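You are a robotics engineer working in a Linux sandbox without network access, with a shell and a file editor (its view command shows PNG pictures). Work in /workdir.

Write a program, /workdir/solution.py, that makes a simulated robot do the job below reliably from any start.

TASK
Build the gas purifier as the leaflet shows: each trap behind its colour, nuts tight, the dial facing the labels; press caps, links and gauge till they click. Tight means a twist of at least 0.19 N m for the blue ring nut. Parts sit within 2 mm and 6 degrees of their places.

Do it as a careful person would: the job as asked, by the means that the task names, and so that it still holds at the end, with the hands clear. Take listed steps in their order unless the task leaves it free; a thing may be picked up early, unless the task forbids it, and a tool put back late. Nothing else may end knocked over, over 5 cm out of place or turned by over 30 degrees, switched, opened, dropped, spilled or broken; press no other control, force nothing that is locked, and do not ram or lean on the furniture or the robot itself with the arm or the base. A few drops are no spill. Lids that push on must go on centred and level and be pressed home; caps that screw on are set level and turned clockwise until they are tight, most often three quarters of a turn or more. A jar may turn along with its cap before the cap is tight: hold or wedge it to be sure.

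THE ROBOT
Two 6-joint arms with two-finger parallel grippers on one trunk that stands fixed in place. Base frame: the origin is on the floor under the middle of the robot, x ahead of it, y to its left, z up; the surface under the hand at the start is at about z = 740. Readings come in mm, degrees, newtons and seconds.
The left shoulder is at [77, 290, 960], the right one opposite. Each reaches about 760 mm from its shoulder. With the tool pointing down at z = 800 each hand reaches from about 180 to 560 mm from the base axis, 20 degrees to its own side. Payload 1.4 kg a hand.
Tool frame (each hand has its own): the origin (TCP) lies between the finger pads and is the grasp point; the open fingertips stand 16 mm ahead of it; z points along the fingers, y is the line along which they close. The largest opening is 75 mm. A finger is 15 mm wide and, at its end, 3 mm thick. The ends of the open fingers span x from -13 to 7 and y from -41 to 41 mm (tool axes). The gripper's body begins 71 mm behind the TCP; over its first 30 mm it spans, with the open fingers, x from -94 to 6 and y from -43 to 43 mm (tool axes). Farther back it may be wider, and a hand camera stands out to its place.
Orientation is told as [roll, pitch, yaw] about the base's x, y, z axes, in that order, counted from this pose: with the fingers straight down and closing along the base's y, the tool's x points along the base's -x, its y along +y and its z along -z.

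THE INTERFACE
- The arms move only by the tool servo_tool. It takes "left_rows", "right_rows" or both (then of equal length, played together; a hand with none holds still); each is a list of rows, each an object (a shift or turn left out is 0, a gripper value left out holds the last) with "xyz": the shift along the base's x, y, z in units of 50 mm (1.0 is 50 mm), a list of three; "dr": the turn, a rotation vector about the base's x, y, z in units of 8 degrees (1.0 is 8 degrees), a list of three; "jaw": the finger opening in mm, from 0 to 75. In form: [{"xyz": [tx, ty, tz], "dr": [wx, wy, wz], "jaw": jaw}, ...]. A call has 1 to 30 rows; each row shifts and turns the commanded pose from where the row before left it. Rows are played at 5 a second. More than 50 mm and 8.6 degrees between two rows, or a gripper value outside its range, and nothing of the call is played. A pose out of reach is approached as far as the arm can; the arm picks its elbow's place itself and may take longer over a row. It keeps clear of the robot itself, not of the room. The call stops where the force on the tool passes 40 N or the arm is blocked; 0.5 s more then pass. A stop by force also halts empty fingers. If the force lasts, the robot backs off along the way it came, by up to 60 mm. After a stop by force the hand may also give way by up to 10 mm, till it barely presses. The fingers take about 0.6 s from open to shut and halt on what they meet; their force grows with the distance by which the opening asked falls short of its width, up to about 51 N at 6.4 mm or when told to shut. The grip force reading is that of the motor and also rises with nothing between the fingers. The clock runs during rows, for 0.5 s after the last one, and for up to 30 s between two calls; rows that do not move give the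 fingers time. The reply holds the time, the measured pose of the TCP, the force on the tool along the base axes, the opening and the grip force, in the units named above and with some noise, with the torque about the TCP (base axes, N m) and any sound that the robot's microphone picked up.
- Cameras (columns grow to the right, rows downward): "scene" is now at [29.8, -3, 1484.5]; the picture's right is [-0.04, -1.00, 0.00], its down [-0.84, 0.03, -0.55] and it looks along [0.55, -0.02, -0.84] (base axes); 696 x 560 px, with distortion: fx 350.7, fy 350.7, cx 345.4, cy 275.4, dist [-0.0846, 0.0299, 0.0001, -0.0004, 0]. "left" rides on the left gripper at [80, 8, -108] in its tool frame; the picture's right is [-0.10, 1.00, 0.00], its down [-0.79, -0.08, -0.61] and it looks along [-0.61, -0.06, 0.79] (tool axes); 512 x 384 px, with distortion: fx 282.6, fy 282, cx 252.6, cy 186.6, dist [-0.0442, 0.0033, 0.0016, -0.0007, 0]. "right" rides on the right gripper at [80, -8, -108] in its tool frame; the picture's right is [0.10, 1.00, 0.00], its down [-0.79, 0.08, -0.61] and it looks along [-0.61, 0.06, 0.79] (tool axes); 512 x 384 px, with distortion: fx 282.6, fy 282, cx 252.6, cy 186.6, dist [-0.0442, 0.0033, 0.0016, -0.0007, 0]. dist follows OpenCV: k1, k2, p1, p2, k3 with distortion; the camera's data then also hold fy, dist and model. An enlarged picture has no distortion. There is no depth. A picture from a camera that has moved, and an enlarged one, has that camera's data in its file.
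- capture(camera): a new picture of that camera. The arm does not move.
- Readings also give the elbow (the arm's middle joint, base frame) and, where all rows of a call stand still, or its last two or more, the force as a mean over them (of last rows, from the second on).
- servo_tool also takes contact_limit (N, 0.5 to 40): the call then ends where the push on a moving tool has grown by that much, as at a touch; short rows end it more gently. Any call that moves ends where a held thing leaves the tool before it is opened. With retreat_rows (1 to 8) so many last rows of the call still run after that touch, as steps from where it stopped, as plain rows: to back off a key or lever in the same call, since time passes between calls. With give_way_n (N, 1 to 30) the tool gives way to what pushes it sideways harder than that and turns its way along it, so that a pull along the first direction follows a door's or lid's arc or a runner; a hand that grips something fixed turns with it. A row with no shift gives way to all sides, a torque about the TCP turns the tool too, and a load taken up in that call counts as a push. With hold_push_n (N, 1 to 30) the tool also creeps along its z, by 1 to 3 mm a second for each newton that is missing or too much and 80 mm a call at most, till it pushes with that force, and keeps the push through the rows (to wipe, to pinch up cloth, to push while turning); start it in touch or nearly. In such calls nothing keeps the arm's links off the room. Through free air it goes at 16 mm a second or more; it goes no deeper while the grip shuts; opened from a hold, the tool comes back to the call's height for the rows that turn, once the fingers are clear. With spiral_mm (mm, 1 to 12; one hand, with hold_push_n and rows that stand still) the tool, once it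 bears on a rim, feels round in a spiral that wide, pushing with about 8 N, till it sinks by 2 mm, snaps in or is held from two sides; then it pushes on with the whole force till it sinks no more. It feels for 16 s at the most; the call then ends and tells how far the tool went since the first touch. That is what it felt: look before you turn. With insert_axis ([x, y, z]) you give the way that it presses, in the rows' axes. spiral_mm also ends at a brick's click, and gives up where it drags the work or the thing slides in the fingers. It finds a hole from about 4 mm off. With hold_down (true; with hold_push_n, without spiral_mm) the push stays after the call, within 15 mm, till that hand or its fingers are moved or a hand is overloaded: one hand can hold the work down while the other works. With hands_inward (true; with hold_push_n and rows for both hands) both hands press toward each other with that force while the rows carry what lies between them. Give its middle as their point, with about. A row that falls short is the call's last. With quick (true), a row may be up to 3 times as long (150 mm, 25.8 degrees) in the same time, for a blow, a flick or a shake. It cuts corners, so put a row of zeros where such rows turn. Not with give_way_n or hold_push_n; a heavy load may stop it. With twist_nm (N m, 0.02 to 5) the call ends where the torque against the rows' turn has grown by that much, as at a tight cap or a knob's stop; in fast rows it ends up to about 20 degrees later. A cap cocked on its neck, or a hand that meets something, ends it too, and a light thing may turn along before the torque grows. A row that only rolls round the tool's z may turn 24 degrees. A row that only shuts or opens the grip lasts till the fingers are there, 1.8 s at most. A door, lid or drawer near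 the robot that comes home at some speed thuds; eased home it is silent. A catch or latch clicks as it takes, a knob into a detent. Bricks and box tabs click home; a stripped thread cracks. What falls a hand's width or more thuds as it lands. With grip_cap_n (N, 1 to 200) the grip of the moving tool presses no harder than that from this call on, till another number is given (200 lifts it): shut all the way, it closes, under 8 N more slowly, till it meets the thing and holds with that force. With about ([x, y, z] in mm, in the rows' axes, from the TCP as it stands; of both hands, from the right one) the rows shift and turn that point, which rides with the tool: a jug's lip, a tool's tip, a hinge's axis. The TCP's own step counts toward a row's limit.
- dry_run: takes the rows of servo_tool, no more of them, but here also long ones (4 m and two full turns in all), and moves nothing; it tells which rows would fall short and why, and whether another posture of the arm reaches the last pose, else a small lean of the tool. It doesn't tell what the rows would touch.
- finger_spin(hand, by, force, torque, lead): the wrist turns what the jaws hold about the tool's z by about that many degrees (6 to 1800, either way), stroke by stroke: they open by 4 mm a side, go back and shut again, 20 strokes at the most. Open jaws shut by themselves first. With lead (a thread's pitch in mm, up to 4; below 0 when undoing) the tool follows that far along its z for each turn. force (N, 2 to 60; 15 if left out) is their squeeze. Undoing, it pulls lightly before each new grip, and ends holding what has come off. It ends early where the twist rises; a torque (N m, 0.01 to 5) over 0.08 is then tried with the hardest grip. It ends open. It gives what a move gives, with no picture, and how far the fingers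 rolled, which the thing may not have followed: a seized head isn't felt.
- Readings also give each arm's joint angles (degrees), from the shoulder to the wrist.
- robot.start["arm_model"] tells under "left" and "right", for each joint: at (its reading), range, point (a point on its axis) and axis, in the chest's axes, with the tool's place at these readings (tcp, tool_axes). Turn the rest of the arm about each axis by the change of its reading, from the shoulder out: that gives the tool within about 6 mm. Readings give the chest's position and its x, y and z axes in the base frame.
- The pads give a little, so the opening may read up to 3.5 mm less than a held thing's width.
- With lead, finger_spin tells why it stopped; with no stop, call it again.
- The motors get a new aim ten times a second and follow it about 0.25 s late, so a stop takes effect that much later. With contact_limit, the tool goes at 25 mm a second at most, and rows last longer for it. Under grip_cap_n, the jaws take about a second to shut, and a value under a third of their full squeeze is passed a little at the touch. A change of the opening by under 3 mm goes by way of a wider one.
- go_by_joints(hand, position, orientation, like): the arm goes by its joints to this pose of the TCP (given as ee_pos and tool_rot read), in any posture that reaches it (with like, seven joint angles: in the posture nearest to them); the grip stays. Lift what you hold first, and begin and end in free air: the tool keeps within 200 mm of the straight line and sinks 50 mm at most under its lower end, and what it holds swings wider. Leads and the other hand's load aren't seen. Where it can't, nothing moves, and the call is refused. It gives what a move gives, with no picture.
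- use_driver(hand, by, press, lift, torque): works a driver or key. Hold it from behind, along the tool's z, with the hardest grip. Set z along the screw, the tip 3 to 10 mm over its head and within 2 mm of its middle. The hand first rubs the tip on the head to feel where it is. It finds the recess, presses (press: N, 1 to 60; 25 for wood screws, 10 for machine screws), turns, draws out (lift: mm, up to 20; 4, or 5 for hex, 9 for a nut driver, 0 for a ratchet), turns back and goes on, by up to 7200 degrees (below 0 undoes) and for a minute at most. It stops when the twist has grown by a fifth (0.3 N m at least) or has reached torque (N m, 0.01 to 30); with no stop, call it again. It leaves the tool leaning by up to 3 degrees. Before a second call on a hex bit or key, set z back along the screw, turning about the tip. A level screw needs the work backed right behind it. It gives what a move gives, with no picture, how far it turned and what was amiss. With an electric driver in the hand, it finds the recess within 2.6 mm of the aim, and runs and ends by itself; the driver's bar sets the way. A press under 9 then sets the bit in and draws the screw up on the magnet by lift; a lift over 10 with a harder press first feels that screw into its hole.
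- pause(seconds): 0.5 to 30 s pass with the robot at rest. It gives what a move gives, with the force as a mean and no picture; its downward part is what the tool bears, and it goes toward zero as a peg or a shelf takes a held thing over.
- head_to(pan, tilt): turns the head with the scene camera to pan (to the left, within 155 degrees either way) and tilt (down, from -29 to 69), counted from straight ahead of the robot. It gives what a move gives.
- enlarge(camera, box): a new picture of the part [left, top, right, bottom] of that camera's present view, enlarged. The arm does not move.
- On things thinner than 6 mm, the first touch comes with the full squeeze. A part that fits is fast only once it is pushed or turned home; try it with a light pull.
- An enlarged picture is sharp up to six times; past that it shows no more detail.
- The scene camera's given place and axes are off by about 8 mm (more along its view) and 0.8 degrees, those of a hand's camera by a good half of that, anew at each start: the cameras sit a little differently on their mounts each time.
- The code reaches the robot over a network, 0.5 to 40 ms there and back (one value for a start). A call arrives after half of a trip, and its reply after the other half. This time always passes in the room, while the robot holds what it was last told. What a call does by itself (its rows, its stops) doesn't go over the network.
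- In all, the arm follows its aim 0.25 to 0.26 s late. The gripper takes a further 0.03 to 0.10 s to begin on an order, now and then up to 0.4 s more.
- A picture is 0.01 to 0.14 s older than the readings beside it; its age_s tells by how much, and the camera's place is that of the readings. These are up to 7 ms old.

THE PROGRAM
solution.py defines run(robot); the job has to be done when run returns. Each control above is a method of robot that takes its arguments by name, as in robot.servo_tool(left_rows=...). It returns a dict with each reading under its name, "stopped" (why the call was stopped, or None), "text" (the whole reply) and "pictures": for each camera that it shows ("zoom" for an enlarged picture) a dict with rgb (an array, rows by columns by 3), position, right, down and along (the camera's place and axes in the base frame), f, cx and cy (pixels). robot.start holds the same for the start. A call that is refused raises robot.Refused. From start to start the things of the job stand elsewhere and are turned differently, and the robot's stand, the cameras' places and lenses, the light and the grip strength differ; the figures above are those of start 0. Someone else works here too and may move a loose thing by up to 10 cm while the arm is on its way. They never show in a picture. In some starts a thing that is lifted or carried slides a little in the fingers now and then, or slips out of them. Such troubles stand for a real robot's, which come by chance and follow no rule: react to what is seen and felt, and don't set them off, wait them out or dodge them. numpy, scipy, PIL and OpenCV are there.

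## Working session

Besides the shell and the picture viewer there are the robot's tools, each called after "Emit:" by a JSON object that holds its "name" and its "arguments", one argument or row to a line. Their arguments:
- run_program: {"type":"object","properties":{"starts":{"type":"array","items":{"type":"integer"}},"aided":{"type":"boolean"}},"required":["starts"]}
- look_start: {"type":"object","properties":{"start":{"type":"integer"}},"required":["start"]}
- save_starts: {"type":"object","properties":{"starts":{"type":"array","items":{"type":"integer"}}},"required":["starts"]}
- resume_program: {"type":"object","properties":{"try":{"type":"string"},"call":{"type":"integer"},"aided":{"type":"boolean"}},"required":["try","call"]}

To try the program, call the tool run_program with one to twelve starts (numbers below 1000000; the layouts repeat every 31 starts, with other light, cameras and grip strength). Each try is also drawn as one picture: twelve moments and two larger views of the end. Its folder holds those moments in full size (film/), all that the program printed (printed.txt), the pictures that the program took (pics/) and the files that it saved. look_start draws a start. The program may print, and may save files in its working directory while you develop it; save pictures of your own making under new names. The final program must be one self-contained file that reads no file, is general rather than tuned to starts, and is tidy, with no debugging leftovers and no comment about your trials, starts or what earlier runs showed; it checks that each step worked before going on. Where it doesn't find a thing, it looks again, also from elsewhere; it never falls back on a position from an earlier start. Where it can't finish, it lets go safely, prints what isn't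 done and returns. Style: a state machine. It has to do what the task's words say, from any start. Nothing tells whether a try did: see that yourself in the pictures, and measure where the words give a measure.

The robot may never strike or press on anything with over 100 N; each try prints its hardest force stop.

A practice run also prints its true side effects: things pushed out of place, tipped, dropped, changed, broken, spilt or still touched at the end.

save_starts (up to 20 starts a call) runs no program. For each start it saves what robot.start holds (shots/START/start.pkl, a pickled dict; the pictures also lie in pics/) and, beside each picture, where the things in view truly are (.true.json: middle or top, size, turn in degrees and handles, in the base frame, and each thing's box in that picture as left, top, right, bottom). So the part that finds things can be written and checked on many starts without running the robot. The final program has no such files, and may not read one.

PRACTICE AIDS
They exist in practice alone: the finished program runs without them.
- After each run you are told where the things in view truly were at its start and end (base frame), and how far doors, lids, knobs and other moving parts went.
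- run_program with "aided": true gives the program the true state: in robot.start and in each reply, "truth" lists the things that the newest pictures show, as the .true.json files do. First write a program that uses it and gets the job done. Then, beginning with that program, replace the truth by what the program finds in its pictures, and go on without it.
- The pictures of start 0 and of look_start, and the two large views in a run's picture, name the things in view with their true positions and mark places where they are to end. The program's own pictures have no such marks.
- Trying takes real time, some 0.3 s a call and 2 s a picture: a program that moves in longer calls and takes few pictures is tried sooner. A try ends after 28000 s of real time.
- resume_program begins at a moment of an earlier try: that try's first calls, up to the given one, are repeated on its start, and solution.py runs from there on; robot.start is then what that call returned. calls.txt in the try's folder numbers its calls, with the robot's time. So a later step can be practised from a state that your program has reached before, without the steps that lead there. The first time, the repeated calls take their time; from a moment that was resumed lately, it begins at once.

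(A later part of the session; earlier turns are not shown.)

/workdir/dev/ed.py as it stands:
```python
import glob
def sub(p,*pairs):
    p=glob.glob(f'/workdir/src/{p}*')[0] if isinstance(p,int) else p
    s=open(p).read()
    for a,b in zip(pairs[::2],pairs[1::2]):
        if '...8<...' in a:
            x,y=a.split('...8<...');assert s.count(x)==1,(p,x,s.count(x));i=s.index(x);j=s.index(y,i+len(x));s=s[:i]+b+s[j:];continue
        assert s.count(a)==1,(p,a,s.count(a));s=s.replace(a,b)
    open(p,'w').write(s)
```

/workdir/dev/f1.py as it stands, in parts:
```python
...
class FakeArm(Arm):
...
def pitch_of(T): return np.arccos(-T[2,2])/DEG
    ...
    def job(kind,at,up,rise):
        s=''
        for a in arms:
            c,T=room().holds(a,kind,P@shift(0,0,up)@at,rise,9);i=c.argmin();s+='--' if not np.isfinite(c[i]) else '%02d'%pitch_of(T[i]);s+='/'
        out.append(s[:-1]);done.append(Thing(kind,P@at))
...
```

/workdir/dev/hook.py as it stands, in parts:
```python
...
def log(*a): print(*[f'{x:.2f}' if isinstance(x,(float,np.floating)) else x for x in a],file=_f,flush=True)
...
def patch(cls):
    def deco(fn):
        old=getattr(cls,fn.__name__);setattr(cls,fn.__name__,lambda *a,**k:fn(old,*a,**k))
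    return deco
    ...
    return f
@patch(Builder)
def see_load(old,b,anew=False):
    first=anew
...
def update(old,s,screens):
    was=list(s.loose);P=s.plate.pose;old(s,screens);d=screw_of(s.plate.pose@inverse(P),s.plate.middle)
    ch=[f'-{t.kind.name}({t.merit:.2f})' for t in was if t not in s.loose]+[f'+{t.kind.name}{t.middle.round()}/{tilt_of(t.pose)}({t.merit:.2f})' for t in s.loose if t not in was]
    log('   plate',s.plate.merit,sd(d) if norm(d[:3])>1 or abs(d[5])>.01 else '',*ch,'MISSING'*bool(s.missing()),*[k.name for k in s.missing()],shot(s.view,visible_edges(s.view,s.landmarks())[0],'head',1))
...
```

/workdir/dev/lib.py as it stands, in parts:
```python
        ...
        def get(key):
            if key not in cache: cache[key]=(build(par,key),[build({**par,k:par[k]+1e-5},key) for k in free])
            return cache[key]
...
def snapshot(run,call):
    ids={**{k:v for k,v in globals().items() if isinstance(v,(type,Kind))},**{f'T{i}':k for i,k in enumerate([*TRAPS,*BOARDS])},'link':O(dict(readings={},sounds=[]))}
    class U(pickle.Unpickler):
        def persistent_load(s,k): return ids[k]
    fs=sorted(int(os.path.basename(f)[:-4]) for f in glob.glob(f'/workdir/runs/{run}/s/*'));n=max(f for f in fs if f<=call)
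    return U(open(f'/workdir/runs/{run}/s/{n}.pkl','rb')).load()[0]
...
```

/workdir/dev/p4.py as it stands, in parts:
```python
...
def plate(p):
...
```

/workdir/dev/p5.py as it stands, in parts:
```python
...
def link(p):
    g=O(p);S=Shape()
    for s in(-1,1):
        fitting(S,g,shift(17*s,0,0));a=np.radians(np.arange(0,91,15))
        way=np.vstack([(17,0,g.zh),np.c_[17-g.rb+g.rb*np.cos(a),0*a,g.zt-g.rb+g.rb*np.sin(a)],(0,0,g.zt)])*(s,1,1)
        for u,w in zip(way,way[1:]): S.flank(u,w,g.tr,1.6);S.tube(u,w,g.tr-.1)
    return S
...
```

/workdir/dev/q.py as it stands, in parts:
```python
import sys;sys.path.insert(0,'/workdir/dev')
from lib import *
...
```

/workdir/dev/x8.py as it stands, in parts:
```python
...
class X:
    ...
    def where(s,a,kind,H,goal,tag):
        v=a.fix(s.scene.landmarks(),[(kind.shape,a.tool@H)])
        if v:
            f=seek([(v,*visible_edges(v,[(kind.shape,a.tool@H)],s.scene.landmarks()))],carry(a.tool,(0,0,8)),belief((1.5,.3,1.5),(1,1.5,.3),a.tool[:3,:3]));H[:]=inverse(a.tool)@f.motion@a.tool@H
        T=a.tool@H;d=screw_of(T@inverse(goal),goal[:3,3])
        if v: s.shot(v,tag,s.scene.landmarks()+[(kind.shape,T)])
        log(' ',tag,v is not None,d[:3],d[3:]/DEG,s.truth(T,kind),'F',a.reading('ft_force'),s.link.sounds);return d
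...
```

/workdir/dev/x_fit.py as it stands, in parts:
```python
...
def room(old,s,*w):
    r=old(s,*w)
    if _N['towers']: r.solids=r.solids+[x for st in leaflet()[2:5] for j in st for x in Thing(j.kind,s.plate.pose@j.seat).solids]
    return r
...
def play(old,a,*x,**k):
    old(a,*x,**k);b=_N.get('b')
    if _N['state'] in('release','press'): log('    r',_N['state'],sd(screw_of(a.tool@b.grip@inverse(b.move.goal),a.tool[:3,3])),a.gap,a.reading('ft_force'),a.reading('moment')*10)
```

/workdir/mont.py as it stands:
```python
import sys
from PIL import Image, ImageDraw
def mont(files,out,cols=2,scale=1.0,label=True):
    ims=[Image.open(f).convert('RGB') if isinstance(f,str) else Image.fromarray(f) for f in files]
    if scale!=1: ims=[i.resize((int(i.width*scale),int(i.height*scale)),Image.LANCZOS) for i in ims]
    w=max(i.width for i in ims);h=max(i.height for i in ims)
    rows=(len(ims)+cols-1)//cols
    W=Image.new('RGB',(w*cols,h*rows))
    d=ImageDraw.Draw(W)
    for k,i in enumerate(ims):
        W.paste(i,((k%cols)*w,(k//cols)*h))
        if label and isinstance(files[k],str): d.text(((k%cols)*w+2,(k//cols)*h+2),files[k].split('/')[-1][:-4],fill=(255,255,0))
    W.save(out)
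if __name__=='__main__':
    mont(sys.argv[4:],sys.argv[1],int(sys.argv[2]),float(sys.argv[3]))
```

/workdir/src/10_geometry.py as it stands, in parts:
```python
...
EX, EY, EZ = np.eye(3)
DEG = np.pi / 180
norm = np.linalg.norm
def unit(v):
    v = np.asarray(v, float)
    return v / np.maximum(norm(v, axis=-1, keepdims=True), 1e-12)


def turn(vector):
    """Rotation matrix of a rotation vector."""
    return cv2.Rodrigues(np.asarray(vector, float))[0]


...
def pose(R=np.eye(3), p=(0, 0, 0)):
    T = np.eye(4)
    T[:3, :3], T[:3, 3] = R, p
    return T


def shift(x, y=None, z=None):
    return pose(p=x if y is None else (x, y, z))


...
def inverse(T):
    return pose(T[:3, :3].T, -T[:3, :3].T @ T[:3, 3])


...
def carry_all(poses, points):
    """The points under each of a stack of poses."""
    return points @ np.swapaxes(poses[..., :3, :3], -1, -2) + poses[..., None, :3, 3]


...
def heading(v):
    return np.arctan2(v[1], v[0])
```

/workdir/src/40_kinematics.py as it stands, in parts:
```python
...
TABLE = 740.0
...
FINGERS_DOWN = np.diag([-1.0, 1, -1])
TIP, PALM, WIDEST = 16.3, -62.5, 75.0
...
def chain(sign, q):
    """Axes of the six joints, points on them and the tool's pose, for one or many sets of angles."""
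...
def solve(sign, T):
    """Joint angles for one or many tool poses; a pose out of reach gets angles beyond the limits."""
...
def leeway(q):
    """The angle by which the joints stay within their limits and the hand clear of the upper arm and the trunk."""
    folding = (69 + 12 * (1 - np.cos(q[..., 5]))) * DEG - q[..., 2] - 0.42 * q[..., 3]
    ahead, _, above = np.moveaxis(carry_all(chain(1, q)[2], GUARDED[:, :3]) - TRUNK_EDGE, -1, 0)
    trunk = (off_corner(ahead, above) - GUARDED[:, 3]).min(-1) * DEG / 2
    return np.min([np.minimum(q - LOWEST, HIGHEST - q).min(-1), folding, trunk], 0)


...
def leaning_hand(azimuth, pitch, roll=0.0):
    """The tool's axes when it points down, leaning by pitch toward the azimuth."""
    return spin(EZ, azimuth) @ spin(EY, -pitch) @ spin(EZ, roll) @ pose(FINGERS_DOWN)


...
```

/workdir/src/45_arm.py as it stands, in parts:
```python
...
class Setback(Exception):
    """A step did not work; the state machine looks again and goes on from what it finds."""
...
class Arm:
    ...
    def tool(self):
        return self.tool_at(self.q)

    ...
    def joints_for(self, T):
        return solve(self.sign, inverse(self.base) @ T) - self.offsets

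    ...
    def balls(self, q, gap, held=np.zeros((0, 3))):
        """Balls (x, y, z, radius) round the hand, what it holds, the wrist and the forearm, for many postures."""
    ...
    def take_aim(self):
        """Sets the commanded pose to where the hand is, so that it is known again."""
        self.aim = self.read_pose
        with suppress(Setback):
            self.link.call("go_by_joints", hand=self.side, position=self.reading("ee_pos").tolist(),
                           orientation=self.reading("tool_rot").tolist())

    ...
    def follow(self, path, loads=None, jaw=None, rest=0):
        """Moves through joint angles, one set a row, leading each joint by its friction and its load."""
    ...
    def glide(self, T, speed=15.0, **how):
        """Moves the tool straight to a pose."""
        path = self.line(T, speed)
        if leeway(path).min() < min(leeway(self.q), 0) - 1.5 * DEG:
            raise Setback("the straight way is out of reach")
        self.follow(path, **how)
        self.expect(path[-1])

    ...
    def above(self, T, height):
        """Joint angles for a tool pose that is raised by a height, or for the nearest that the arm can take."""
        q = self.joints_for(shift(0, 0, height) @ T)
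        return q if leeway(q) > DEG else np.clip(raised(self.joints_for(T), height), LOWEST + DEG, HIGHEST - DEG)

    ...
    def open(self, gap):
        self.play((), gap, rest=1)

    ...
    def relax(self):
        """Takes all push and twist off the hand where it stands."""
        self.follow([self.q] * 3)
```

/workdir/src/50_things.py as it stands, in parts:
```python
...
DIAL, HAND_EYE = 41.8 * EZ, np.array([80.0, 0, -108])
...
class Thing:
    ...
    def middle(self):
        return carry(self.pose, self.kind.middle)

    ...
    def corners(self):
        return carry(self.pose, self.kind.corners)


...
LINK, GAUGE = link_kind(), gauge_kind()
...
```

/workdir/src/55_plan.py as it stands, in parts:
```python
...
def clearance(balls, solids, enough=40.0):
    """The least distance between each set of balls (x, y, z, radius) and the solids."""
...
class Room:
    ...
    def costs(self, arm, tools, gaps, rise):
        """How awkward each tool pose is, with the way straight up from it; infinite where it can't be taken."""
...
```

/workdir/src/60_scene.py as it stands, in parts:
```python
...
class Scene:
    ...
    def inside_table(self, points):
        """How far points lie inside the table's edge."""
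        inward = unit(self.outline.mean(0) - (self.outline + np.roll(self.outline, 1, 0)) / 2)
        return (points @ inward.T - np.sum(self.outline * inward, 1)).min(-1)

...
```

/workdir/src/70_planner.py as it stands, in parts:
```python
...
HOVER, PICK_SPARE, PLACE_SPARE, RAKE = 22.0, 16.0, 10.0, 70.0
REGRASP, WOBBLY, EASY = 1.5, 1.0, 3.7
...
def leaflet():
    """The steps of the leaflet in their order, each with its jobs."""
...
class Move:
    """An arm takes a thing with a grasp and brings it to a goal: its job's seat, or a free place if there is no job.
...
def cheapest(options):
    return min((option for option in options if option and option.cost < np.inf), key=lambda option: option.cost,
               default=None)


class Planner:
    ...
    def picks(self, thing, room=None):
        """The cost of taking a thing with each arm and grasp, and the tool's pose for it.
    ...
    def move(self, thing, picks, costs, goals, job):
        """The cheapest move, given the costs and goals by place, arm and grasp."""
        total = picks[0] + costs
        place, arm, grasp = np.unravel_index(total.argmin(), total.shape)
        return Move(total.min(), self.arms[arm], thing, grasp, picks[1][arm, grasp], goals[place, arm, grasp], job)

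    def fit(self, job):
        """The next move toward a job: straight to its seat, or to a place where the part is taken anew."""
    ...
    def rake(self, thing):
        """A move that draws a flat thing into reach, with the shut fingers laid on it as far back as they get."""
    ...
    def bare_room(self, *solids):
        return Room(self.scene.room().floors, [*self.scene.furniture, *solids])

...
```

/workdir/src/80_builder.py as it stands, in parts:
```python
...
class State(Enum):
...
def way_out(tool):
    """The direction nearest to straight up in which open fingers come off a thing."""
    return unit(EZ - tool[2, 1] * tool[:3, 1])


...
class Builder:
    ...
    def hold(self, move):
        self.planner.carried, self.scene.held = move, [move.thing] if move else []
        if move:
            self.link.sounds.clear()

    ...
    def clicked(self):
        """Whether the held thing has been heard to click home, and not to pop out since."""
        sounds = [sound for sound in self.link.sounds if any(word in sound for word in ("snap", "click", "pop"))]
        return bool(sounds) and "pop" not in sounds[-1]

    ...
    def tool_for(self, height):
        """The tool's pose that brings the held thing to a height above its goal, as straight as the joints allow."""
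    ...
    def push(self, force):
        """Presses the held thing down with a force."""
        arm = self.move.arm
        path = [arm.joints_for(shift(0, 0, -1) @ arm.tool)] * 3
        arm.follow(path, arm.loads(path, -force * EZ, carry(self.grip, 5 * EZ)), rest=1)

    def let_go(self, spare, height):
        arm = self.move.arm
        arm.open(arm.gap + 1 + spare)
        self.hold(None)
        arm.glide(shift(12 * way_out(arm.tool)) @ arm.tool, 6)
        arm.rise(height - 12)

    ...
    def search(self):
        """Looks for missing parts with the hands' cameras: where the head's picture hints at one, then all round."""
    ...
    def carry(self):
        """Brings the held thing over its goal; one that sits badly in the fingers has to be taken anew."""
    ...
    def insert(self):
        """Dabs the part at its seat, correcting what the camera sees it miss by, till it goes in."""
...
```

```bash
cd /workdir && cp -r src /tmp/src_bak_0100 && PYTHONPATH=dev python3 - <<'E'
from ed import sub
sub(45,'''        """Takes all push and twist off the hand where it stands."""
        self.follow([self.q] * 3)
''','''        """Takes all push off the hand, the joints' lead too, so that it stays where it is when it lets go."""
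        if self.aim is None:
            self.take_aim()
        self.play(np.linspace(solve(self.sign, self.aim), self.q, 4)[1:], rest=1)

    def widest(self, room, least):
        """The widest opening, of a few from the least on, with which the hand can rise and keep well clear."""
        gaps, q = np.minimum(least + np.arange(0, 20, 3), WIDEST), [self.above(self.tool, z) for z in (0, 20, 40)]
        free = clearance(self.balls(np.repeat(np.array(q)[:, None], len(gaps), 1), gaps), room.solids).min(0)
        return gaps[free > min(free[0], 7) - 0.5].max()
''')
sub(80,'''        arm = self.move.arm
        arm.open(arm.gap + 1 + spare)
        self.hold(None)
        arm.glide(shift(12 * way_out(arm.tool)) @ arm.tool, 6)
''','''        arm, tool = self.move.arm, self.move.arm.tool
        arm.open(arm.gap + 1 + spare)
        self.hold(None)
        arm.glide(shift(12 * way_out(tool)) @ tool, 6)
''','''        if self.move.job.clicks:
            self.push(1.5)
...8<...        return State.CHECK
''','''        arm, job, spare = self.move.arm, self.move.job, PLACE_SPARE + 2
        arm.relax()
        if job.clicks:
            if not self.clicked():
                raise Setback(f"the {job.kind.name} has popped out")
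            spare = arm.widest(self.scene.room(), arm.gap + spare) - arm.gap
        self.let_go(spare, 40)
''','''        if fit.score < 0.25:
            scene.loose.remove(thing)
            raise Setback(f"the {kind.name} is not where it was")
        thing.pose = fit.motion @ thing.pose
''','''        hidden = fit.count < 30
        if fit.score < 0.25 and not hidden:
            scene.loose.remove(thing)
            raise Setback(f"the {kind.name} is not where it was")
        thing.pose = before if hidden else fit.motion @ thing.pose
''')
sub(55,'''        sight = carry_all(tools[able], np.outer(np.linspace(0.35, 0.85, 6), HAND_EYE))
        costs[able] += 2 * (clearance(np.insert(sight, 3, 0, 2), self.solids, 10) < 6)
''','''        shares = np.linspace(0.25, 0.85, 7)[:, None]
        sight = np.hstack([carry_all(tools[able], shares * HAND_EYE) + shares * z * EZ for z in (10, 45)])
        costs[able] += 6 * (clearance(np.insert(sight, 3, 0, 2), self.solids, 10) < 5)
''')
E
cat dev/f2.py; grep -n "link" runs/040_start117/log.txt | head -20 | cut -c1-170
```

```text
from lib import *
from f1 import arms,pitch_of
import time
def one(n):
    sc,_,_=saved_scene(n,pics=False);pl=Planner(sc,arms);t0=time.process_time();out=f'{n} h{pl.hardship(sc.plate.pose,99):.1f}:'
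    goal=pl.plate_goal()
    while goal is not None:
        m=pl.drag(goal)
        if not m: out+=' NODRAG';break
        if m.thing.kind is SOCKET: out+=f' DRAG{m.arm.side[0]} {screw_of(goal@inverse(sc.plate.pose),sc.plate.middle)[[0,1,5]]} h{pl.hardship(goal,99):.1f}';sc.plate.pose=goal;break
        out+=' A'+m.thing.kind.name;m.thing.pose=m.goal
    while m:=pl.fetch_early(): out+=' E'+m.thing.kind.name;m.thing.pose=m.goal
    for step in leaflet():
        for job in sorted(step,key=lambda j:-(sc.plate.pose@j.seat)[0,3]):
            for k in range(5):
                m=pl.fit(job);u=''
                if not m: m=pl.unblock(job);u='U'
                if not m: out+=f' FAIL {job.kind.name}'+str([(t.middle.round().tolist(),float(pl.picks(t)[0].min().round(1))) for t in sc.loose if t.kind is job.kind]);break
                G=m.thing.kind.grasps[m.grasp];u+="RAKE"*m.rakes
                if u or k>1 or m.goal[2,2]<.9 or m.cost>11: out+=f' {u}{m.thing.kind.name[:3]}{m.arm.side[0].upper()}{pitch_of(m.tool):.0f}>{pitch_of(m.goal@G):.0f}'+(f'({m.cost:.0f})' if m.job else '~' if m.goal[2,2]>.99 else '_')
                m.thing.pose=m.goal
                if m.job: sc.loose.remove(m.thing);sc.fitted.append(m.thing);break
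    return out+f' {time.process_time()-t0:.0f}s'
if __name__=='__main__':
    import multiprocessing as mp
    with mp.Pool(2) as p:
        for o in p.imap(one,[int(a) for a in sys.argv[1:]] or range(31)): print(o,flush=True)
3:   plate 0.80  +seal[504. 442. 757.]/0(0.73) +seal[504. 366. 757.]/0(0.72) +seal[504. 290. 757.]/0(0.70) +nut[ 508. -167.  757.]/0(0.66) +nut[ 509. -243.  757.]/0(0.65)
21:MOVE link right cost1.0 g92 [444. -81. 761.] p1>0 table [ 420. -340.  740.] 
44:MOVE link right cost7.5 g93 [ 418. -340.  760.] p10>10 table [ 420. -160.  740.] 
58:MOVE link left cost3.7 g97 [ 419. -162.  760.] p25>25 seat [566.  76. 762.] 
73:   HOME link left 97 [ 0.1  0.2 -0.1]
86:MOVE link right cost11.9 g111 [ 748. -264.  761.] p50>48 seat [488.  45. 762.] 
90:SETBACK APPROACH the link is not where it was gap22.0
93:   plate 0.76  +link[ 748. -264.  761.]/2(0.47)  #39
95:MOVE link right cost12.6 g111 [ 748. -264.  761.] p50>48 seat [488.  45. 762.] 
100:SETBACK APPROACH the link is not where it was gap22.0
103:   plate 0.76  +link[ 748. -264.  761.]/2(0.46)  #43
105:MOVE link right cost13.2 g111 [ 748. -264.  761.] p50>48 seat [488.  45. 762.] 
110:SETBACK APPROACH the link is not where it was gap22.0
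113:   plate 0.76  +link[ 748. -264.  761.]/2(0.47)  #47
115:MOVE link right cost13.5 g110 [ 748. -264.  761.] p54>52 seat [488.  45. 762.] 
136:SETBACK PRESS the link does not click gap5.4
141:MOVE link right cost9.0 g110 [489.  46. 787.] p53>52 table [420. 140. 740.] 
150:MOVE link left cost2.8 g90 [418. 137. 760.] p20>20 seat [488.  45. 762.] 
```

```bash
cd /workdir/dev && cat > /tmp/falls.py <<'E'
import sys,glob,re
sys.path.insert(0,'/workdir/dev')
from lib import *
for f in sorted(glob.glob('/workdir/runs/039*/log.txt')+glob.glob('/workdir/runs/040*/log.txt')):
    L=open(f).read().splitlines();last=None
    for i,l in enumerate(L):
        if l.startswith('MOVE gauge') or l.startswith('MOVE link'):
            k=l.split()[1];g=int(re.search(r' g(\d+)',l)[1]);v=re.findall(r'\[([^\]]*)\]',l);mid=np.array(v[0].split(),float);goal=np.array(v[1].split(),float)
            if last and last[0]==k:
                K=GAUGE if k=='gauge' else LINK
                if k=='gauge' or norm(mid[:2]-last[3][:2])>9: print(f.split('/')[3],k,'w',K.widths[last[1]],last[2],'moved',round(norm(mid[:2]-last[3][:2])),'z',mid[2]-last[3][2],last[4])
            last=None
            if 'table' in l and goal[2] in(740,748,760):
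                j=next((j for j in range(i+1,len(L)) if L[j].startswith('LOOK')),len(L));m=[x for x in L[i:j] if 'miss [' in x]
                if m: last=(k,g,re.search(r'p\d+>\d+',l)[0],goal,f'n{len(m)} '+re.sub(r'#.*F ','F',m[-1].strip())[:70])
E
python3 /tmp/falls.py; (time python3 f2.py) 2>&1 | cut -c1-220
```

```text
039_start103 gauge w 23 p1>0 moved 91 z 3.0 n3 miss [-0.3 -0.5  1.8][ 0.   0.3 -0.2] F[-0.6  0.3 -0.6]
039_start103 gauge w 40 p41>48 moved 16 z 11.0 n3 miss [-0.  -1.4  1.7][-0.5  0.2  0.1] F[ 0.7 -0.7 -0.3]
039_start103 gauge w 40 p36>54 moved 21 z 11.0 n5 miss [-0.3 -1.2  1.7][-0.7 -0.1  0.1] F[ 0.   1.  -0.5]
039_start103 gauge w 40 p37>55 moved 1 z 31.0 n5 miss [-0.5  0.5  2.3][-0.8  0.6 -0.1] F[-0.7 -0.1  0.7]
039_start109 gauge w 40 p42>48 moved 29 z 11.0 n2 miss [-0.2 -0.4  1.1][ 0.  -0.   0.1] F[-0.8 -0.1  0.3]
039_start111 gauge w 23 p23>0 moved 1 z 31.0 n2 miss [-0.5 -0.4  1.9][-0.3  0.6 -0.4] F[-0.1  0.6 -0.9]
039_start111 link w 45 p17>5 moved 18 z -2.0 n2 miss [ 1.3 -1.   1.2][-0.  -0.2 -0.2] F[-0.2  1.   3.4]
039_start111 link w 11 p47>47 moved 18 z -2.0 n2 miss [ 0.2 -0.4  0.3][0.5 0.4 0.1] F[ 1.4 -0.2  0.7]
039_start113 gauge w 23 p41>24 moved 2 z 31.0 n3 miss [-1.1 -1.6  1.1][-0.6  0.5  0.2] F[-0.6  0.1 -0.5]
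039_start116 gauge w 23 p8>8 moved 0 z 31.0 n8 miss [-1.7 -0.5  3.3][-0.4  0.3 -0.1] F[0.3 1.1 4.1]
039_start117 gauge w 40 p41>40 moved 39 z 11.0 n2 miss [ 0.1 -1.4  0.3][-0.4  0.  -0.1] F[ 0.1 -0.1  0.9]
039_start117 gauge w 40 p36>54 moved 1 z 31.0 n5 miss [-0.9  0.2  0.9][-0.9  0.6  0. ] F[-0.6  1.4 -0.5]
039_start119 gauge w 23 p0>0 moved 3 z 31.0 n2 miss [ 1.  -0.1  1.3][-0.2 -0.   0.2] F[-0.5 -0.1 -0.5]
039_start93 link w 45 p12>5 moved 18 z -2.0 n2 miss [ 0.9 -0.6 -1.5][ 0.1  0.2 -0. ] F[-0.2 -0.7  2.1]
039_start93 link w 45 p41>54 moved 21 z 7.0 n6 miss [-0.4 -0.6  1.6][-0.4  1.1 -0. ] F[-0.4  0.1  0.2]
039_start93 link w 45 p8>15 moved 18 z -2.0 n2 miss [ 1.1 -1.6 -0.3][-0.3 -0.   0. ] F[ 0.7 -0.3  3.5]
039_start93 link w 45 p41>54 moved 21 z 7.0 n5 miss [0.6 0.4 1.8][-0.   0.6 -0.1] F[-0.4  0.4  0.8]
039_start93 link w 45 p8>15 moved 18 z -2.0 n2 miss [ 0.7 -1.7 -0.3][-0.3  0.2  0.1] F[-0.8  0.2  2.1]
039_start93 link w 45 p41>54 moved 21 z 7.0 n7 miss [-0.4 -0.4  0.2][-0.5  1.2  0.1] F[ 0.5 -0.5  0.6]
039_start93 link w 45 p8>15 moved 18 z -2.0 n2 miss [ 1.5 -1.2 -0.2][-0.3  0.1 -0. ] F[-0.5  0.2  3.1]
039_start93 link w 45 p41>54 moved 21 z 7.0 n2 miss [0.3 0.1 0.2][0.  0.7 0. ] F[-0.4 -0.5  0.6]
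039_start93 link w 45 p8>15 moved 18 z -2.0 n2 miss [ 1.2 -1.2 -0.3][-0.4 -0.1 -0.1] F[-0.5 -0.4  3.2]
039_start93 link w 45 p41>54 moved 20 z 7.0 n6 miss [-0.1  0.   1.4][-0.4  1.2  0. ] F[-0.7 -0.3  1. ]
039_start93 link w 45 p8>15 moved 18 z -2.0 n2 miss [ 1.  -0.9  0.9][-0.  -0.3  0.3] F[-1.  -0.4  1.9]
039_start93 link w 45 p41>54 moved 20 z 7.0 n4 miss [ 0.  -0.8  1.1][-0.2  0.8  0.1] F[-0.5  0.2  1.1]
039_start93 link w 45 p7>15 moved 19 z -2.0 n2 miss [ 0.  -1.1 -0.5][-0.   0.   0.2] F[-0.9 -0.4  2.9]
039_start95 gauge w 40 p44>44 moved 1 z 31.0 n5 miss [ 0.1 -0.1  1.3][-0.6  0.6 -0.1] F[ 0.5  0.3 -0.5]
039_start96 gauge w 23 p8>8 moved 2 z 31.0 n2 miss [-0.  -2.1  0.5][-0.1  0.4  0.1] F[-0.2  0.9  0.2]
040_start109 gauge w 23 p44>44 moved 2 z 31.0 n2 miss [ 0.7 -2.   0.9][-0.3 -0.4  0.2] F[-0.8 -0.1 -0.1]
040_start111 gauge w 23 p0>0 moved 2 z 31.0 n2 miss [ 0.2 -0.6  1.7][-0.2 -0.  -0. ] F[-1.   0.8  0.5]
040_start117 gauge w 40 p46>46 moved 3 z 31.0 n2 miss [-0.3 -2.6  0.5][-0.4 -0.1  0.2] F[-0.7 -0.7  1.2]
040_start117 gauge w 40 p45>46 moved 1 z 31.0 n4 miss [ 0.9 -0.4  0.2][0.5 0.5 0.1] F[0.  0.8 0.8]
040_start84 gauge w 23 p16>8 moved 1 z 31.0 n4 miss [-0.1 -0.9  1. ][-0.1  0.6 -0.3] F[-0.2 -0.1  1.2]
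040_start89 gauge w 23 p54>54 moved 30 z 11.0 n2 miss [-0.3 -1.3  0.4][-0.2  0.4  0. ] F[-0.8  0.7  0.1]
040_start91 gauge w 40 p44>44 moved 0 z 31.0 n5 miss [-0.8 -0.3  0.9][-0.3  0.9 -0.1] F[-0.4  0.8 -0.2]
040_start93 gauge w 23 p0>0 moved 2 z 31.0 n2 miss [ 1.  -1.   0.8][ 0.1 -0.2  0.4] F[-0.6 -0.6  0.3]
040_start95 gauge w 40 p44>44 moved 48 z 11.0 n2 miss [-0.2 -0.5  1.3][-0.6  0.2 -0.1] F[ 0.5 -0.3  0.3]
040_start95 gauge w 40 p42>48 moved 31 z 14.0 n3 miss [0.2 0.4 1.7][-0.1  0.2  0.1] F[ 0.4 -0.7  0.3]
040_start95 gauge w 40 p36>54 moved 32 z 16.0 n4 miss [-0.3 -0.7  0.6][-0.6  0.6  0.1] F[-0.7  0.9  0.5]
040_start95 gauge w 23 p3>62 moved 1 z 31.0 n2 miss [-1.  -0.   1.2][-0.1  0.4  0. ] F[ 0.2 -0.9  0. ]
040_start95 gauge w 40 p27>62 moved 1 z 31.0 n4 miss [ 0.7 -0.5  0.9][-0.1  0.7 -0.1] F[ 0.   0.7 -0.5]
040_start95 gauge w 23 p24>24 moved 1 z 31.0 n3 miss [ 0.9 -1.1  1.3][-0.5  0.2 -0.1] F[ 0.5  0.2 -0.2]
0 h3.4: Elink 14s
1 h3.5: 11s
2 h3.7: sleL2>2_ sleL8>8(2) gauR49>48~ 16s
3 hinf: Acap DRAGl [-90.   0.   0.] h3.4 16s
4 h3.4: 12s
5 h3.3: sleL38>38(12) 10s
6 h3.5: greL20>18_ greL16>16(1) linR37>36~ 17s
7 h3.5: sleL20>20_ sleR8>8(2) 14s
8 h3.4: 10s
9 h3.7: 14s
10 h6.1: Acap Acap Alink Acap DRAGr [-60.  30.   0.] h3.5 16s
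11 h3.5: sleL2>2_ sleR8>8(2) gauR17>0~ 19s
12 h3.5: 13s
13 h3.4: 11s
14 h3.4: 11s
15 h3.4: oraL18>20_ oraL8>8(0) sleL20>20_ sleL16>16(3) 16s
16 h3.6: gauR44>44~ 13s
17 h3.4: sleL44>44(12) 12s
18 h3.6: Alink Agauge DRAGr [-60.  30.   0.] h3.6 sleR74>74~ capR48>28_ URAKEcapR58>135~ capL24>24(3) linR18>12_ linL20>20(3) 19s
19 h3.4: 10s
20 h3.6: 10s
21 hinf: Aorange trap Alink Anut DRAGl [-60.  -0.   0.] h3.5 14s
22 h3.5: linR16>28_ linL20>20(3) 17s
23 h3.4: Elink sleL34>58~ sleL62>62~ 13s
24 hinf: Alink DRAGr [ -0.   -60.     0.26] h4.0 sleL49>49(14) nutL49>48(14) capR49>48(11) linR56>56~ gauR46>46~ 16s
25 h3.4: sleL44>44(12) 9s
26 h3.4: Egauge sleL2>2_ 16s
27 h3.6: sleL49>48(14) sleL2>2_ capR42>36_ capL0>0_ capL46>44(7) gauR54>54~ 13s
28 h3.1: sleL2>2_ sleR8>8(2) 13s
29 hinf: DRAGl [-60. -60.   0.] h3.6 linR24>31_ linR12>12_ linR34>44~ linR20>20(3) 24s
30 h3.5: 10s

real	3m41.546s
user	7m4.187s
sys	0m6.393s
```

```bash
cd /workdir && grep -h SETBACK runs/03[489]*/log.txt | sed 's/gap.*//' | sort | uniq -c | sort -rn | head -40; tail -32 runs/040_start89/log.txt | cut -c1-160; ls runs/040_start89/s | sort -n | tail -5; cat dev/lib.py
```

```text
     24 SETBACK LOOK the plate is not in view
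     21 SETBACK RECOVER go_by_joints was refused: it found no way there; nothing moved
      8 SETBACK CARRY the seal sits badly in the fingers
      7 SETBACK INSERT the seal does not go in
      7 SETBACK CHOOSE there is no free place for the sleeve
      7 SETBACK CHOOSE no hand can get at the link 
      6 SETBACK SEARCH not found: link
      6 SETBACK GRASP the fingers missed the gauge
      5 SETBACK SET_DOWN the link does not get down to the table 
      5 SETBACK CARRY the plate is not where it was
      4 SETBACK RELEASE a pose is out of reach 
      4 SETBACK APPROACH the gauge is not where it was
      3 SETBACK GRASP the fingers missed the seal 
      3 SETBACK GRASP head pan, tilt: [-0.1, 58.0]
      3 SETBACK APPROACH head pan, tilt: [-0.1, 58.0]
      2 SETBACK TIGHTEN the fingers missed the nut
      2 SETBACK SET_DOWN the sleeve does not get to its place
      2 SETBACK RECOVER head pan, tilt: [0.0, 58.0]
      2 SETBACK INSERT the orange trap does not go in 
      2 SETBACK GRASP stopped in row 2 (right hand): the held thing left the tool; the commanded  
      2 SETBACK CHECK the gauge has popped out 
      1 SETBACK TIGHTEN the fingers missed the nut 
      1 SETBACK SLIDE stopped in row 4 (right hand): the arm was blocked; the commanded pose is n 
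      1 SETBACK SLIDE stopped in row 4 (right hand): the arm was blocked; the commanded pose is n
      1 SETBACK SET_DOWN the straight way is out of reach 
      1 SETBACK SET_DOWN the sleeve does not get down to the table
      1 SETBACK SET_DOWN the link does not get to its place 
      1 SETBACK SEARCH the left arm is held back
      1 SETBACK PRESS the link does not click 
      1 SETBACK PRESS stopped in row 4 (left hand): the arm was blocked; the commanded pose is no
      1 SETBACK INSERT the gauge does not go in
      1 SETBACK INSERT stopped in row 6 (left hand): the force on the tool passed its limit at 40 
      1 SETBACK INSERT stopped in row 3 (left hand): the held thing left the tool; the commanded p
      1 SETBACK GRASP the straight way is out of reach
      1 SETBACK GRASP the fingers missed the sleeve
      1 SETBACK GRASP the fingers missed the seal
      1 SETBACK GRASP the fingers missed the orange trap 
      1 SETBACK GRASP stopped in row 2 (left hand): the held thing left the tool; the commanded p 
      1 SETBACK GRASP stopped in row 2 (left hand): the held thing left the tool; the commanded p
      1 SETBACK GRASP head pan, tilt: [0.0, 58.0]
APPROACH c344 t388
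   #79 absorb 0.61/1404 [ 1.1  0.5 -1. ][ 0.2  0.1 -0. ]
   #80 approach 0.66/206 [-0.6  0.1  0.7][-0.1 -0.2 -0. ]
GRASP c350 t395
  ! heard: pop
  ! STOP stopped in row 4 (left hand): the held thing left the tool; the commanded pose is now the measured one
SETBACK GRASP stopped in row 4 (left hand): the held thing left the tool; the commanded p gap0.0
RECOVER c354 t403
LOOK c357 t407
   plate 0.74  +gauge[601. 128. 762.]/113(0.36)  #81
CHOOSE c366 t411
SETBACK CHOOSE no hand can get at the gauge gap49.4
RECOVER c366 t411
LOOK c366 t411
   plate 0.74   #82
CHOOSE c374 t411
SETBACK CHOOSE no hand can get at the gauge gap49.4
RECOVER c374 t411
LOOK c374 t411
   plate 0.74   #83
CHOOSE c382 t411
SETBACK CHOOSE no hand can get at the gauge gap49.4
RECOVER c382 t411
LOOK c382 t411
   plate 0.74   #84
CHOOSE c390 t411
SETBACK CHOOSE no hand can get at the gauge gap49.4
RECOVER c390 t411
LOOK c390 t411
   plate 0.74   #85
CHOOSE c398 t411
END cpu 69.51 MB 211
357.pkl
366.pkl
374.pkl
382.pkl
390.pkl
import glob,pickle,sys,os
os.environ.setdefault('OMP_NUM_THREADS','1');os.environ.setdefault('OPENBLAS_NUM_THREADS','1')
sys.path.insert(0,'/workdir')
from mont import mont
for _f in sorted(glob.glob('/workdir/src/[0-9]*.py')): exec(compile(open(_f).read(),_f,'exec'))
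np.set_printoptions(precision=2,suppress=True,linewidth=200)
def draw(view,pts,col=(255,255,0),im=None,k=2):
    if im is None: im=cv2.resize(view.rgb,None,fx=k,fy=k,interpolation=cv2.INTER_CUBIC)
    if len(pts):
      for u,v in (view.project(pts)+.5)*k-.5:
        if abs(u)<5000 and abs(v)<5000: cv2.circle(im,(int(u*16),int(v*16)),12,col,-1,cv2.LINE_AA,4)
    return im
def load(run): return pickle.load(open(f'/workdir/runs/{run}/data.pkl','rb'))
def adjust(build,par,obs,free,iters=5,width=1.0,prior=1.0):
    """shape bundle adjustment: obs = list of [view,T,info]"""
    p0=dict(par)
    for it in range(iters):
        S=build(par);Ss=[build({**par,k:par[k]+1e-4}) for k in free]
        H=np.eye(len(free))/prior**2;g=np.array([p0[k]-par[k] for k in free])/prior**2;sc=[]
        for o in obs:
            v,T,info=o
            F=align([(v,*visible_edges(v,[(S,T)]))],T[:3,3],info,widths=(1.5*width,width));T=o[1]=F.motion@T;sc.append(F.score)
            eye=carry(inverse(T),v.eye);P,D=S.outline(eye)
            ok=v.shows(carry(T,P))&~S.hides(P,eye)
            for sh,Ts in v.screens: ok&=~sh.hides(carry(inverse(Ts)@T,P),carry(inverse(Ts),v.eye),1.5)
            dP=[(s.outline(eye)[0]-P)[ok]/1e-4@T[:3,:3].T for s in Ss]
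            W=carry(T,P[ok]);px,n=v.normals(W,D[ok]@T[:3,:3].T);off,st=v.edges_near(px,n,int(3*width+1))
            li=st*np.exp(-.5*(off/width)**2);tot=li.sum(1);e=(li*off).sum(1)/(tot+1e-9);w=tot/(tot+.25)/(1.5*width)**2
            loc=carry(inverse(v.pose),W);fl=loc[:,:2]/loc[:,2:]
            sl=(np.c_[n,-(n*fl).sum(1)]*v.f/loc[:,2:])@v.pose[:3,:3].T
            A=np.c_[sl,np.cross(W-T[:3,3],sl)];B=np.array([(d*sl).sum(1) for d in dP]).T
            AA=(A*w[:,None]).T@A+info;AB=(A*w[:,None]).T@B;K=np.linalg.solve(AA,AB)
            H+=(B*w[:,None]).T@B-AB.T@K;g+=B.T@(w*e)-K.T@(A.T@(w*e))
        d=np.linalg.solve(H,g)
        for k,x in zip(free,d): par[k]+=x*1.3
    sd=np.sqrt(np.diag(np.linalg.inv(H)))
    print('score',np.mean(sc).round(3),' '.join(f'{k}={par[k]:.2f}({s:.2f})' for k,s in zip(free,sd)))
def O(p): return type('o',(),p)
def adjust2(build,par,obs,free,iters=5,width=1.0,prior=1.0):
    """obs = list of [[(view,key)..],T,info]; build(par,key)"""
    p0=dict(par)
    for it in range(iters):
        cache={}
        def get(key):
            if key not in cache: cache[key]=(build(par,key),[build({**par,k:par[k]+1e-5},key) for k in free])
            return cache[key]
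        H=np.eye(len(free))/prior**2;g=np.array([p0[k]-par[k] for k in free])/prior**2;sc=[]
        for o in obs:
            vs,T,info=o
            F=align([(v,*visible_edges(v,[(get(k)[0],T)])) for v,k in vs],T[:3,3],info,widths=(1.5*width,width));T=o[1]=F.motion@T;sc.append(F.score)
            A=[];B=[];E=[];Wt=[]
            for v,k in vs:
                S,Ss=get(k);eye=carry(inverse(T),v.eye);P,D=S.outline(eye)
                ok=v.shows(carry(T,P))&~S.hides(P,eye)
                if not ok.any(): continue
                dP=[(s.outline(eye)[0]-P)[ok]/1e-5@T[:3,:3].T for s in Ss]
                W=carry(T,P[ok]);px,n=v.normals(W,D[ok]@T[:3,:3].T);off,st=v.edges_near(px,n,int(3*width+1))
                li=st*np.exp(-.5*(off/width)**2);tot=li.sum(1);E.append((li*off).sum(1)/(tot+1e-9));Wt.append(tot/(tot+.25)/(1.5*width)**2)
                loc=carry(inverse(v.pose),W);fl=loc[:,:2]/loc[:,2:]
                sl=(np.c_[n,-(n*fl).sum(1)]*v.f/loc[:,2:])@v.pose[:3,:3].T
                A.append(np.c_[sl,np.cross(W-T[:3,3],sl)]);B.append(np.array([(d*sl).sum(1) for d in dP]).T)
            A=np.vstack(A);B=np.vstack(B);e=np.concatenate(E);w=np.concatenate(Wt)
            AA=(A*w[:,None]).T@A+info;AB=(A*w[:,None]).T@B;K=np.linalg.solve(AA,AB)
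            H+=(B*w[:,None]).T@B-AB.T@K;g+=B.T@(w*e)-K.T@(A.T@(w*e))
        d=np.linalg.solve(H,g)
        for k,x in zip(free,d): par[k]+=x*1.3
    sd=np.sqrt(np.diag(np.linalg.inv(H)))
    print('score',np.mean(sc).round(3),' '.join(f'{k}={par[k]:.2f}({s:.2f})' for k,s in zip(free,sd)))
def crop(v,P,half=200,k=2):
    c=np.clip(np.median(v.project(P),0)*k,half,v.size*k-half).astype(int)
    return draw(v,P,k=k)[c[1]-half:c[1]+half,c[0]-half:c[0]+half]
def plot(panels,out='/workdir/pics/a.png',cols=3,w=420,h=260):
    ims=[]
    for title,series in panels:
        im=np.full((h,w,3),255,np.uint8);A=np.vstack([np.c_[x,y] for x,y in series]);lo,hi=A.min(0),A.max(0)+1e-9
        for k,(x,y) in enumerate(series):
            p=((np.c_[x,y]-lo)/(hi-lo)*[w-20,-(h-40)]+[10,h-10]).astype(int);c=[(220,0,0),(0,0,220),(0,150,0),(0,0,0),(200,120,0),(160,0,160)][k%6]
            cv2.polylines(im,[p],False,c,1,cv2.LINE_AA)
            for a in p: cv2.circle(im,tuple(map(int,a)),1,c,-1)
        cv2.putText(im,f'{title} x {lo[0]:.2f}..{hi[0]:.2f} y {lo[1]:.2f}..{hi[1]:.2f}',(4,14),0,.42,(0,0,0));im[0]=im[:,0]=0;ims.append(im)
    mont(ims,out,cols)
def views(run):
    out=[]
    for tag,d in pickle.load(open(glob.glob(f'/workdir/runs/{run}*/data.pkl')[0],'rb')):
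        v=View.__new__(View);v.__dict__.update(d);v.free=None;[v.__dict__.pop(k,0) for k in('grain','tensor')];out.append((tag,v))
    return out
import json
def pic(path):
    d=json.load(open(path[:-4]+'.json'));d['rgb']=cv2.imread(path)[...,::-1];return d
def survey_pics(n):
    d=glob.glob(f'/workdir/runs/01[0789]_start{n}')[0]
    return [pic(p) for p in sorted(glob.glob(d+'/pics/*_zoom.png'))]
def truth_of(n): return json.load(open(f'/workdir/shots/{n}/pics/000_scene.true.json'))['things']
def stitched(n,f=1300):
    vs=[View(p) for p in survey_pics(n)];w=vs[0];k=f/w.f;R=w.pose[:3,:3]
    K=np.array([[f,0,(w.centre[0]-58)*k],[0,f,(w.centre[1]-105)*k],[0,0,1]]);size=(int(580*k),int(300*k));out=np.zeros((size[1],size[0],3),np.uint8)
    for v in vs:
        H=K@R.T@v.pose[:3,:3]@np.linalg.inv([[v.f,0,v.centre[0]],[0,v.f,v.centre[1]],[0,0,1]])
        cv2.warpPerspective(v.rgb,H,size,out,cv2.INTER_CUBIC,cv2.BORDER_TRANSPARENT)
    return w,View(dict(rgb=out,f=f,cx=K[0,2],cy=K[1,2],position=w.eye,right=R[:,0],down=R[:,1],along=R[:,2]))
def kind_of(name): return PLATE if 'plate' in name else next((k for k in(CAP,SEAL,SLEEVE,NUT,LINK,GAUGE,*TRAPS) if all(w in name for w in k.name.split())),None)
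def saved_scene(n,drop=(),pics=True):
    d=pickle.load(open(f'/tmp/sv{n}.pkl','rb'));sc=Scene(None);sc.furniture=d['furniture'];v=None
    if pics:
        w,v=stitched(n);sc.find_table(w);sc.plate=Thing(PLATE,sc.find_plate(v));sc.level(v);sc.find_boards(v);sc.level(v);w.pose=sc.correction@w.pose;sc.find_table(w)
    else: sc.plate=Thing(PLATE,d['things'][0][1]);sc.boards=[Thing(k,t[1]) for k,t in zip(BOARDS,d['things'][1:])];sc.outline=d['outline'];sc.low,sc.high=d['low'],d['high']
    sc.loose=[Thing(kind_of(k),T) for k,T,p in d['things'][3:] if k not in drop];return sc,v,d['M']
import json
def cam_of(f):
    j=json.load(open(f));return pose(Rotation.from_matrix(np.c_[j['right'],j['down'],j['along']]).as_matrix(),j['position'])
def snapshot(run,call):
    ids={**{k:v for k,v in globals().items() if isinstance(v,(type,Kind))},**{f'T{i}':k for i,k in enumerate([*TRAPS,*BOARDS])},'link':O(dict(readings={},sounds=[]))}
    class U(pickle.Unpickler):
        def persistent_load(s,k): return ids[k]
    fs=sorted(int(os.path.basename(f)[:-4]) for f in glob.glob(f'/workdir/runs/{run}/s/*'));n=max(f for f in fs if f<=call)
    return U(open(f'/workdir/runs/{run}/s/{n}.pkl','rb')).load()[0]
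def zooms(run):
    cs=[int(l.split()[0]) for l in open(f'/workdir/runs/{run}/calls.txt') if 'enlarge' in l]
    fs=sorted(glob.glob(f'/workdir/runs/{run}/pics/*_zoom.png'),key=lambda f:int(os.path.basename(f).split('_')[0]))
    return dict(zip(cs,fs))
class Replay:
    def __init__(s,run,call): s.z=zooms(run);s.c=call;s.readings={};s.sounds=[]
    def zoom(s,*a): s.c=min(c for c in s.z if c>s.c and cam_of(s.z[c][:-4]+'.json')[2,3]>1400) if s.c+1 not in s.z else s.c+1;return View(pic(s.z[s.c]))
def looks(run): return [int(l.split()[1][1:]) for l in open(f'/workdir/runs/{run}/log.txt') if l.startswith('LOOK')]
def head_at(run,call):
    """builder before the LOOK at or before call, with that LOOK's picture"""
    c=max(x for x in looks(run) if x<=call);b=snapshot(run,c);b.scene.link=Replay(run,c);b.scene.photograph();b.scene.link=Replay(run,c);return b
def call_of(run,n):
    for l in open(f'/workdir/runs/{run}/log.txt'):
        if l[0].isupper() and len(l.split())>1 and l.split()[1][0]=='c' and l.split()[1][1:].isdigit(): c=int(l.split()[1][1:])
        if f'#{n} ' in l or l.rstrip().endswith(f'#{n}'): return c
def dview(run,n):
    d=pickle.load(open(f'/workdir/runs/{run}/d/{n:03d}.pkl','rb'));R=d['pose'][:3,:3]
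    v=View(dict(rgb=cv2.imdecode(d['png'],1),f=d['f'],cx=d['centre'][0],cy=d['centre'][1],position=d['pose'][:3,3],right=R[:,0],down=R[:,1],along=R[:,2]))
    v.screens=[(FINGERS[s],d['tool']@shift(0,s*d['gap']/2,0)) for s in FINGERS];return v,d
def wide_before(run,n):
    """the hand's full picture taken at the same place as d/n"""
    v,d=dview(run,n);z=zooms(run);c=min(k for k in z if k>call_of(run,n));w=View(pic(z[c]));w.pose,w.screens=v.pose,v.screens;return w
```

```bash
cd /workdir && PYTHONPATH=dev python3 - <<'E'
from ed import sub
sub(70,'''    def rake(self, thing):
...8<...    def bare_room(''','''    def rake(self, thing):
        """A move that draws a low thing to where a hand can take it."""
        scene, kind, options = self.scene, thing.kind, []
        if thing.middle[2] > TABLE + 40 or self.picks(thing)[0].min() < np.inf:
            return None
        arm, fixed = min(self.arms, key=lambda arm: norm(thing.middle - arm.root)), scene.room(*scene.loose).solids
        for bearing in np.radians(range(-150, 181, 30)):
            way = turn(bearing * EZ) @ unit((arm.root - thing.middle) * (1, 1, 0))
            cores = carry(thing.pose, kind.core) + np.linspace(0, RAKE, 6)[:, None, None] * way
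            free = clearance(np.insert(cores, 3, 0, 2), fixed, kind.middle[2])
            if free.min() > free[0] - 3 and scene.inside_table(cores[-1]).min() > 40:
                options.append(self.raking(arm, thing, way, abs(bearing)))
        return cheapest(options)

    def raking(self, arm, thing, way, cost):
        """A move that draws a thing in a direction, with the shut fingers as far behind its middle as they get."""
        room, goal = self.scene.room(thing), shift(RAKE * way) @ thing.pose
        hands = [leaning_hand(heading(thing.middle - arm.root) + swerve * DEG, pitch * DEG, roll * DEG)
                 for pitch, roll, swerve in product((10, 25, 40, *range(50, 67, 2)), (-90, 90, 0), (0, -15, 15))]
        hands = np.array([hand @ shift(-1, 3 * np.sign(hand[2, 1]), -TIP) for hand in hands])
        for behind in np.linspace(1.35, -0.45, 10):
            tip = thing.middle - behind * np.max((thing.middle - thing.corners) @ way) * way
            tip[2] = tip[2] + 6 if behind > 1.3 else thing.corners[:, 2].max()
            q = arm.joints_for(np.array([shift(tip + length * way) @ hands for length in np.linspace(0, RAKE, 4)]))
            free = clearance(arm.balls(q, np.zeros(len(hands))), room.floors + room.solids)
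            for hand in hands[((leeway(q) > 2 * DEG) & (free > 1)).all(0)]:
                cost += min(self.picks(Thing(thing.kind, goal), room)[0].min(), 20) - 3 * behind
                return Move(cost, arm, thing, 0, shift(tip) @ hand, goal, None, rakes=True)
        return None

''','''on_pins for T in poses]] += WOBBLY
''','''on_pins for T in poses]] += WOBBLY * np.where(kind.widths > 30, 4, 1)
''')
E
cd dev; cat > /tmp/t.py <<'E'
import sys;sys.path.insert(0,'/workdir/dev')
from lib import *
from f1 import pitch_of
import time
b=snapshot('040_start89',366);sc=b.scene;pl=b.planner
for st in leaflet()[2:5]:
    for j in st: sc.fitted.append(Thing(j.kind,sc.plate.pose@j.seat))
g=[t for t in sc.loose if t.kind is GAUGE][0]
print(carry(inverse(sc.plate.pose),g.middle),g.pose[:3,:3],pl.picks(g)[0].min())
t=time.time();m=pl.rake(g);print(time.time()-t)
if m: print(m.cost,m.arm.side,pitch_of(m.tool),m.tool[2,1],carry(m.tool,TIP*EZ)-g.middle,(m.goal-g.pose)[:3,3])
E
python3 /tmp/t.py; python3 f2.py 18 2
```

```text
[-149.13   25.91   21.89] [[ 1.   -0.01 -0.08]
 [ 0.07 -0.4   0.91]
 [-0.05 -0.92 -0.4 ]] inf
0.7378737926483154
-2.4163816960803324 left 40.00000000000001 0.6427876096865393 [20.09 -7.65 16.71] [-67.06  20.09   0.  ]
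18 h3.6: Alink Agauge DRAGr [-60.  30.   0.] h3.6 sleR74>74~ capR48>28_ URAKEcapR58>135~ capL24>24(3) linR18>12_ 18s
2 h3.7: sleL2>2_ sleL8>8(2) gauR49>48~ 17s
```

```bash
cd /workdir && python3 - <<'E'
s=open('dev/hook.py').read();a=s.index("@patch(Builder)\ndef press");b=s.index("@patch(Builder)\ndef note");open('dev/hook.py','w').write(s[:a]+s[b:])
E
./mk "STOP=lambda b:b.setbacks>8
@patch(Arm)
def play(old,a,*x,**k):
    old(a,*x,**k);b=_N.get('b')
    if _N['state']=='release' and b.move.job.kind in(LINK,GAUGE): log('    r',sd(screw_of(a.tool@b.grip@inverse(b.move.goal),a.tool[:3,3])),a.gap,a.reading('ft_force'))" && cd dev && python3 - <<'E'
from lib import *
b=snapshot('040_start93',103);a=b.move.arm
q=a.joints_for(b.tool_for(0));T=chain(a.sign,q)[2]
a.link.readings.update({a.side+'_ee_pos':T[:3,3],a.side+'_tool_rot':Rotation.from_matrix(T[:3,:3]@FINGERS_DOWN.T).as_euler('xyz',degrees=True),a.side+'_finger_gap':5.3})
for st in leaflet()[2:5]:
    for j in st: b.scene.fitted.append(Thing(j.kind,b.scene.plate.pose@j.seat))
print(a.widest(b.scene.room(),17.3),a.widest(b.scene.room(),50),a.widest(b.scene.room(),74))
E
df -h /workdir | tail -1
```

```text
35.3 50.0 75.0
/dev/vda        252G   12G   70G  15% /
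```

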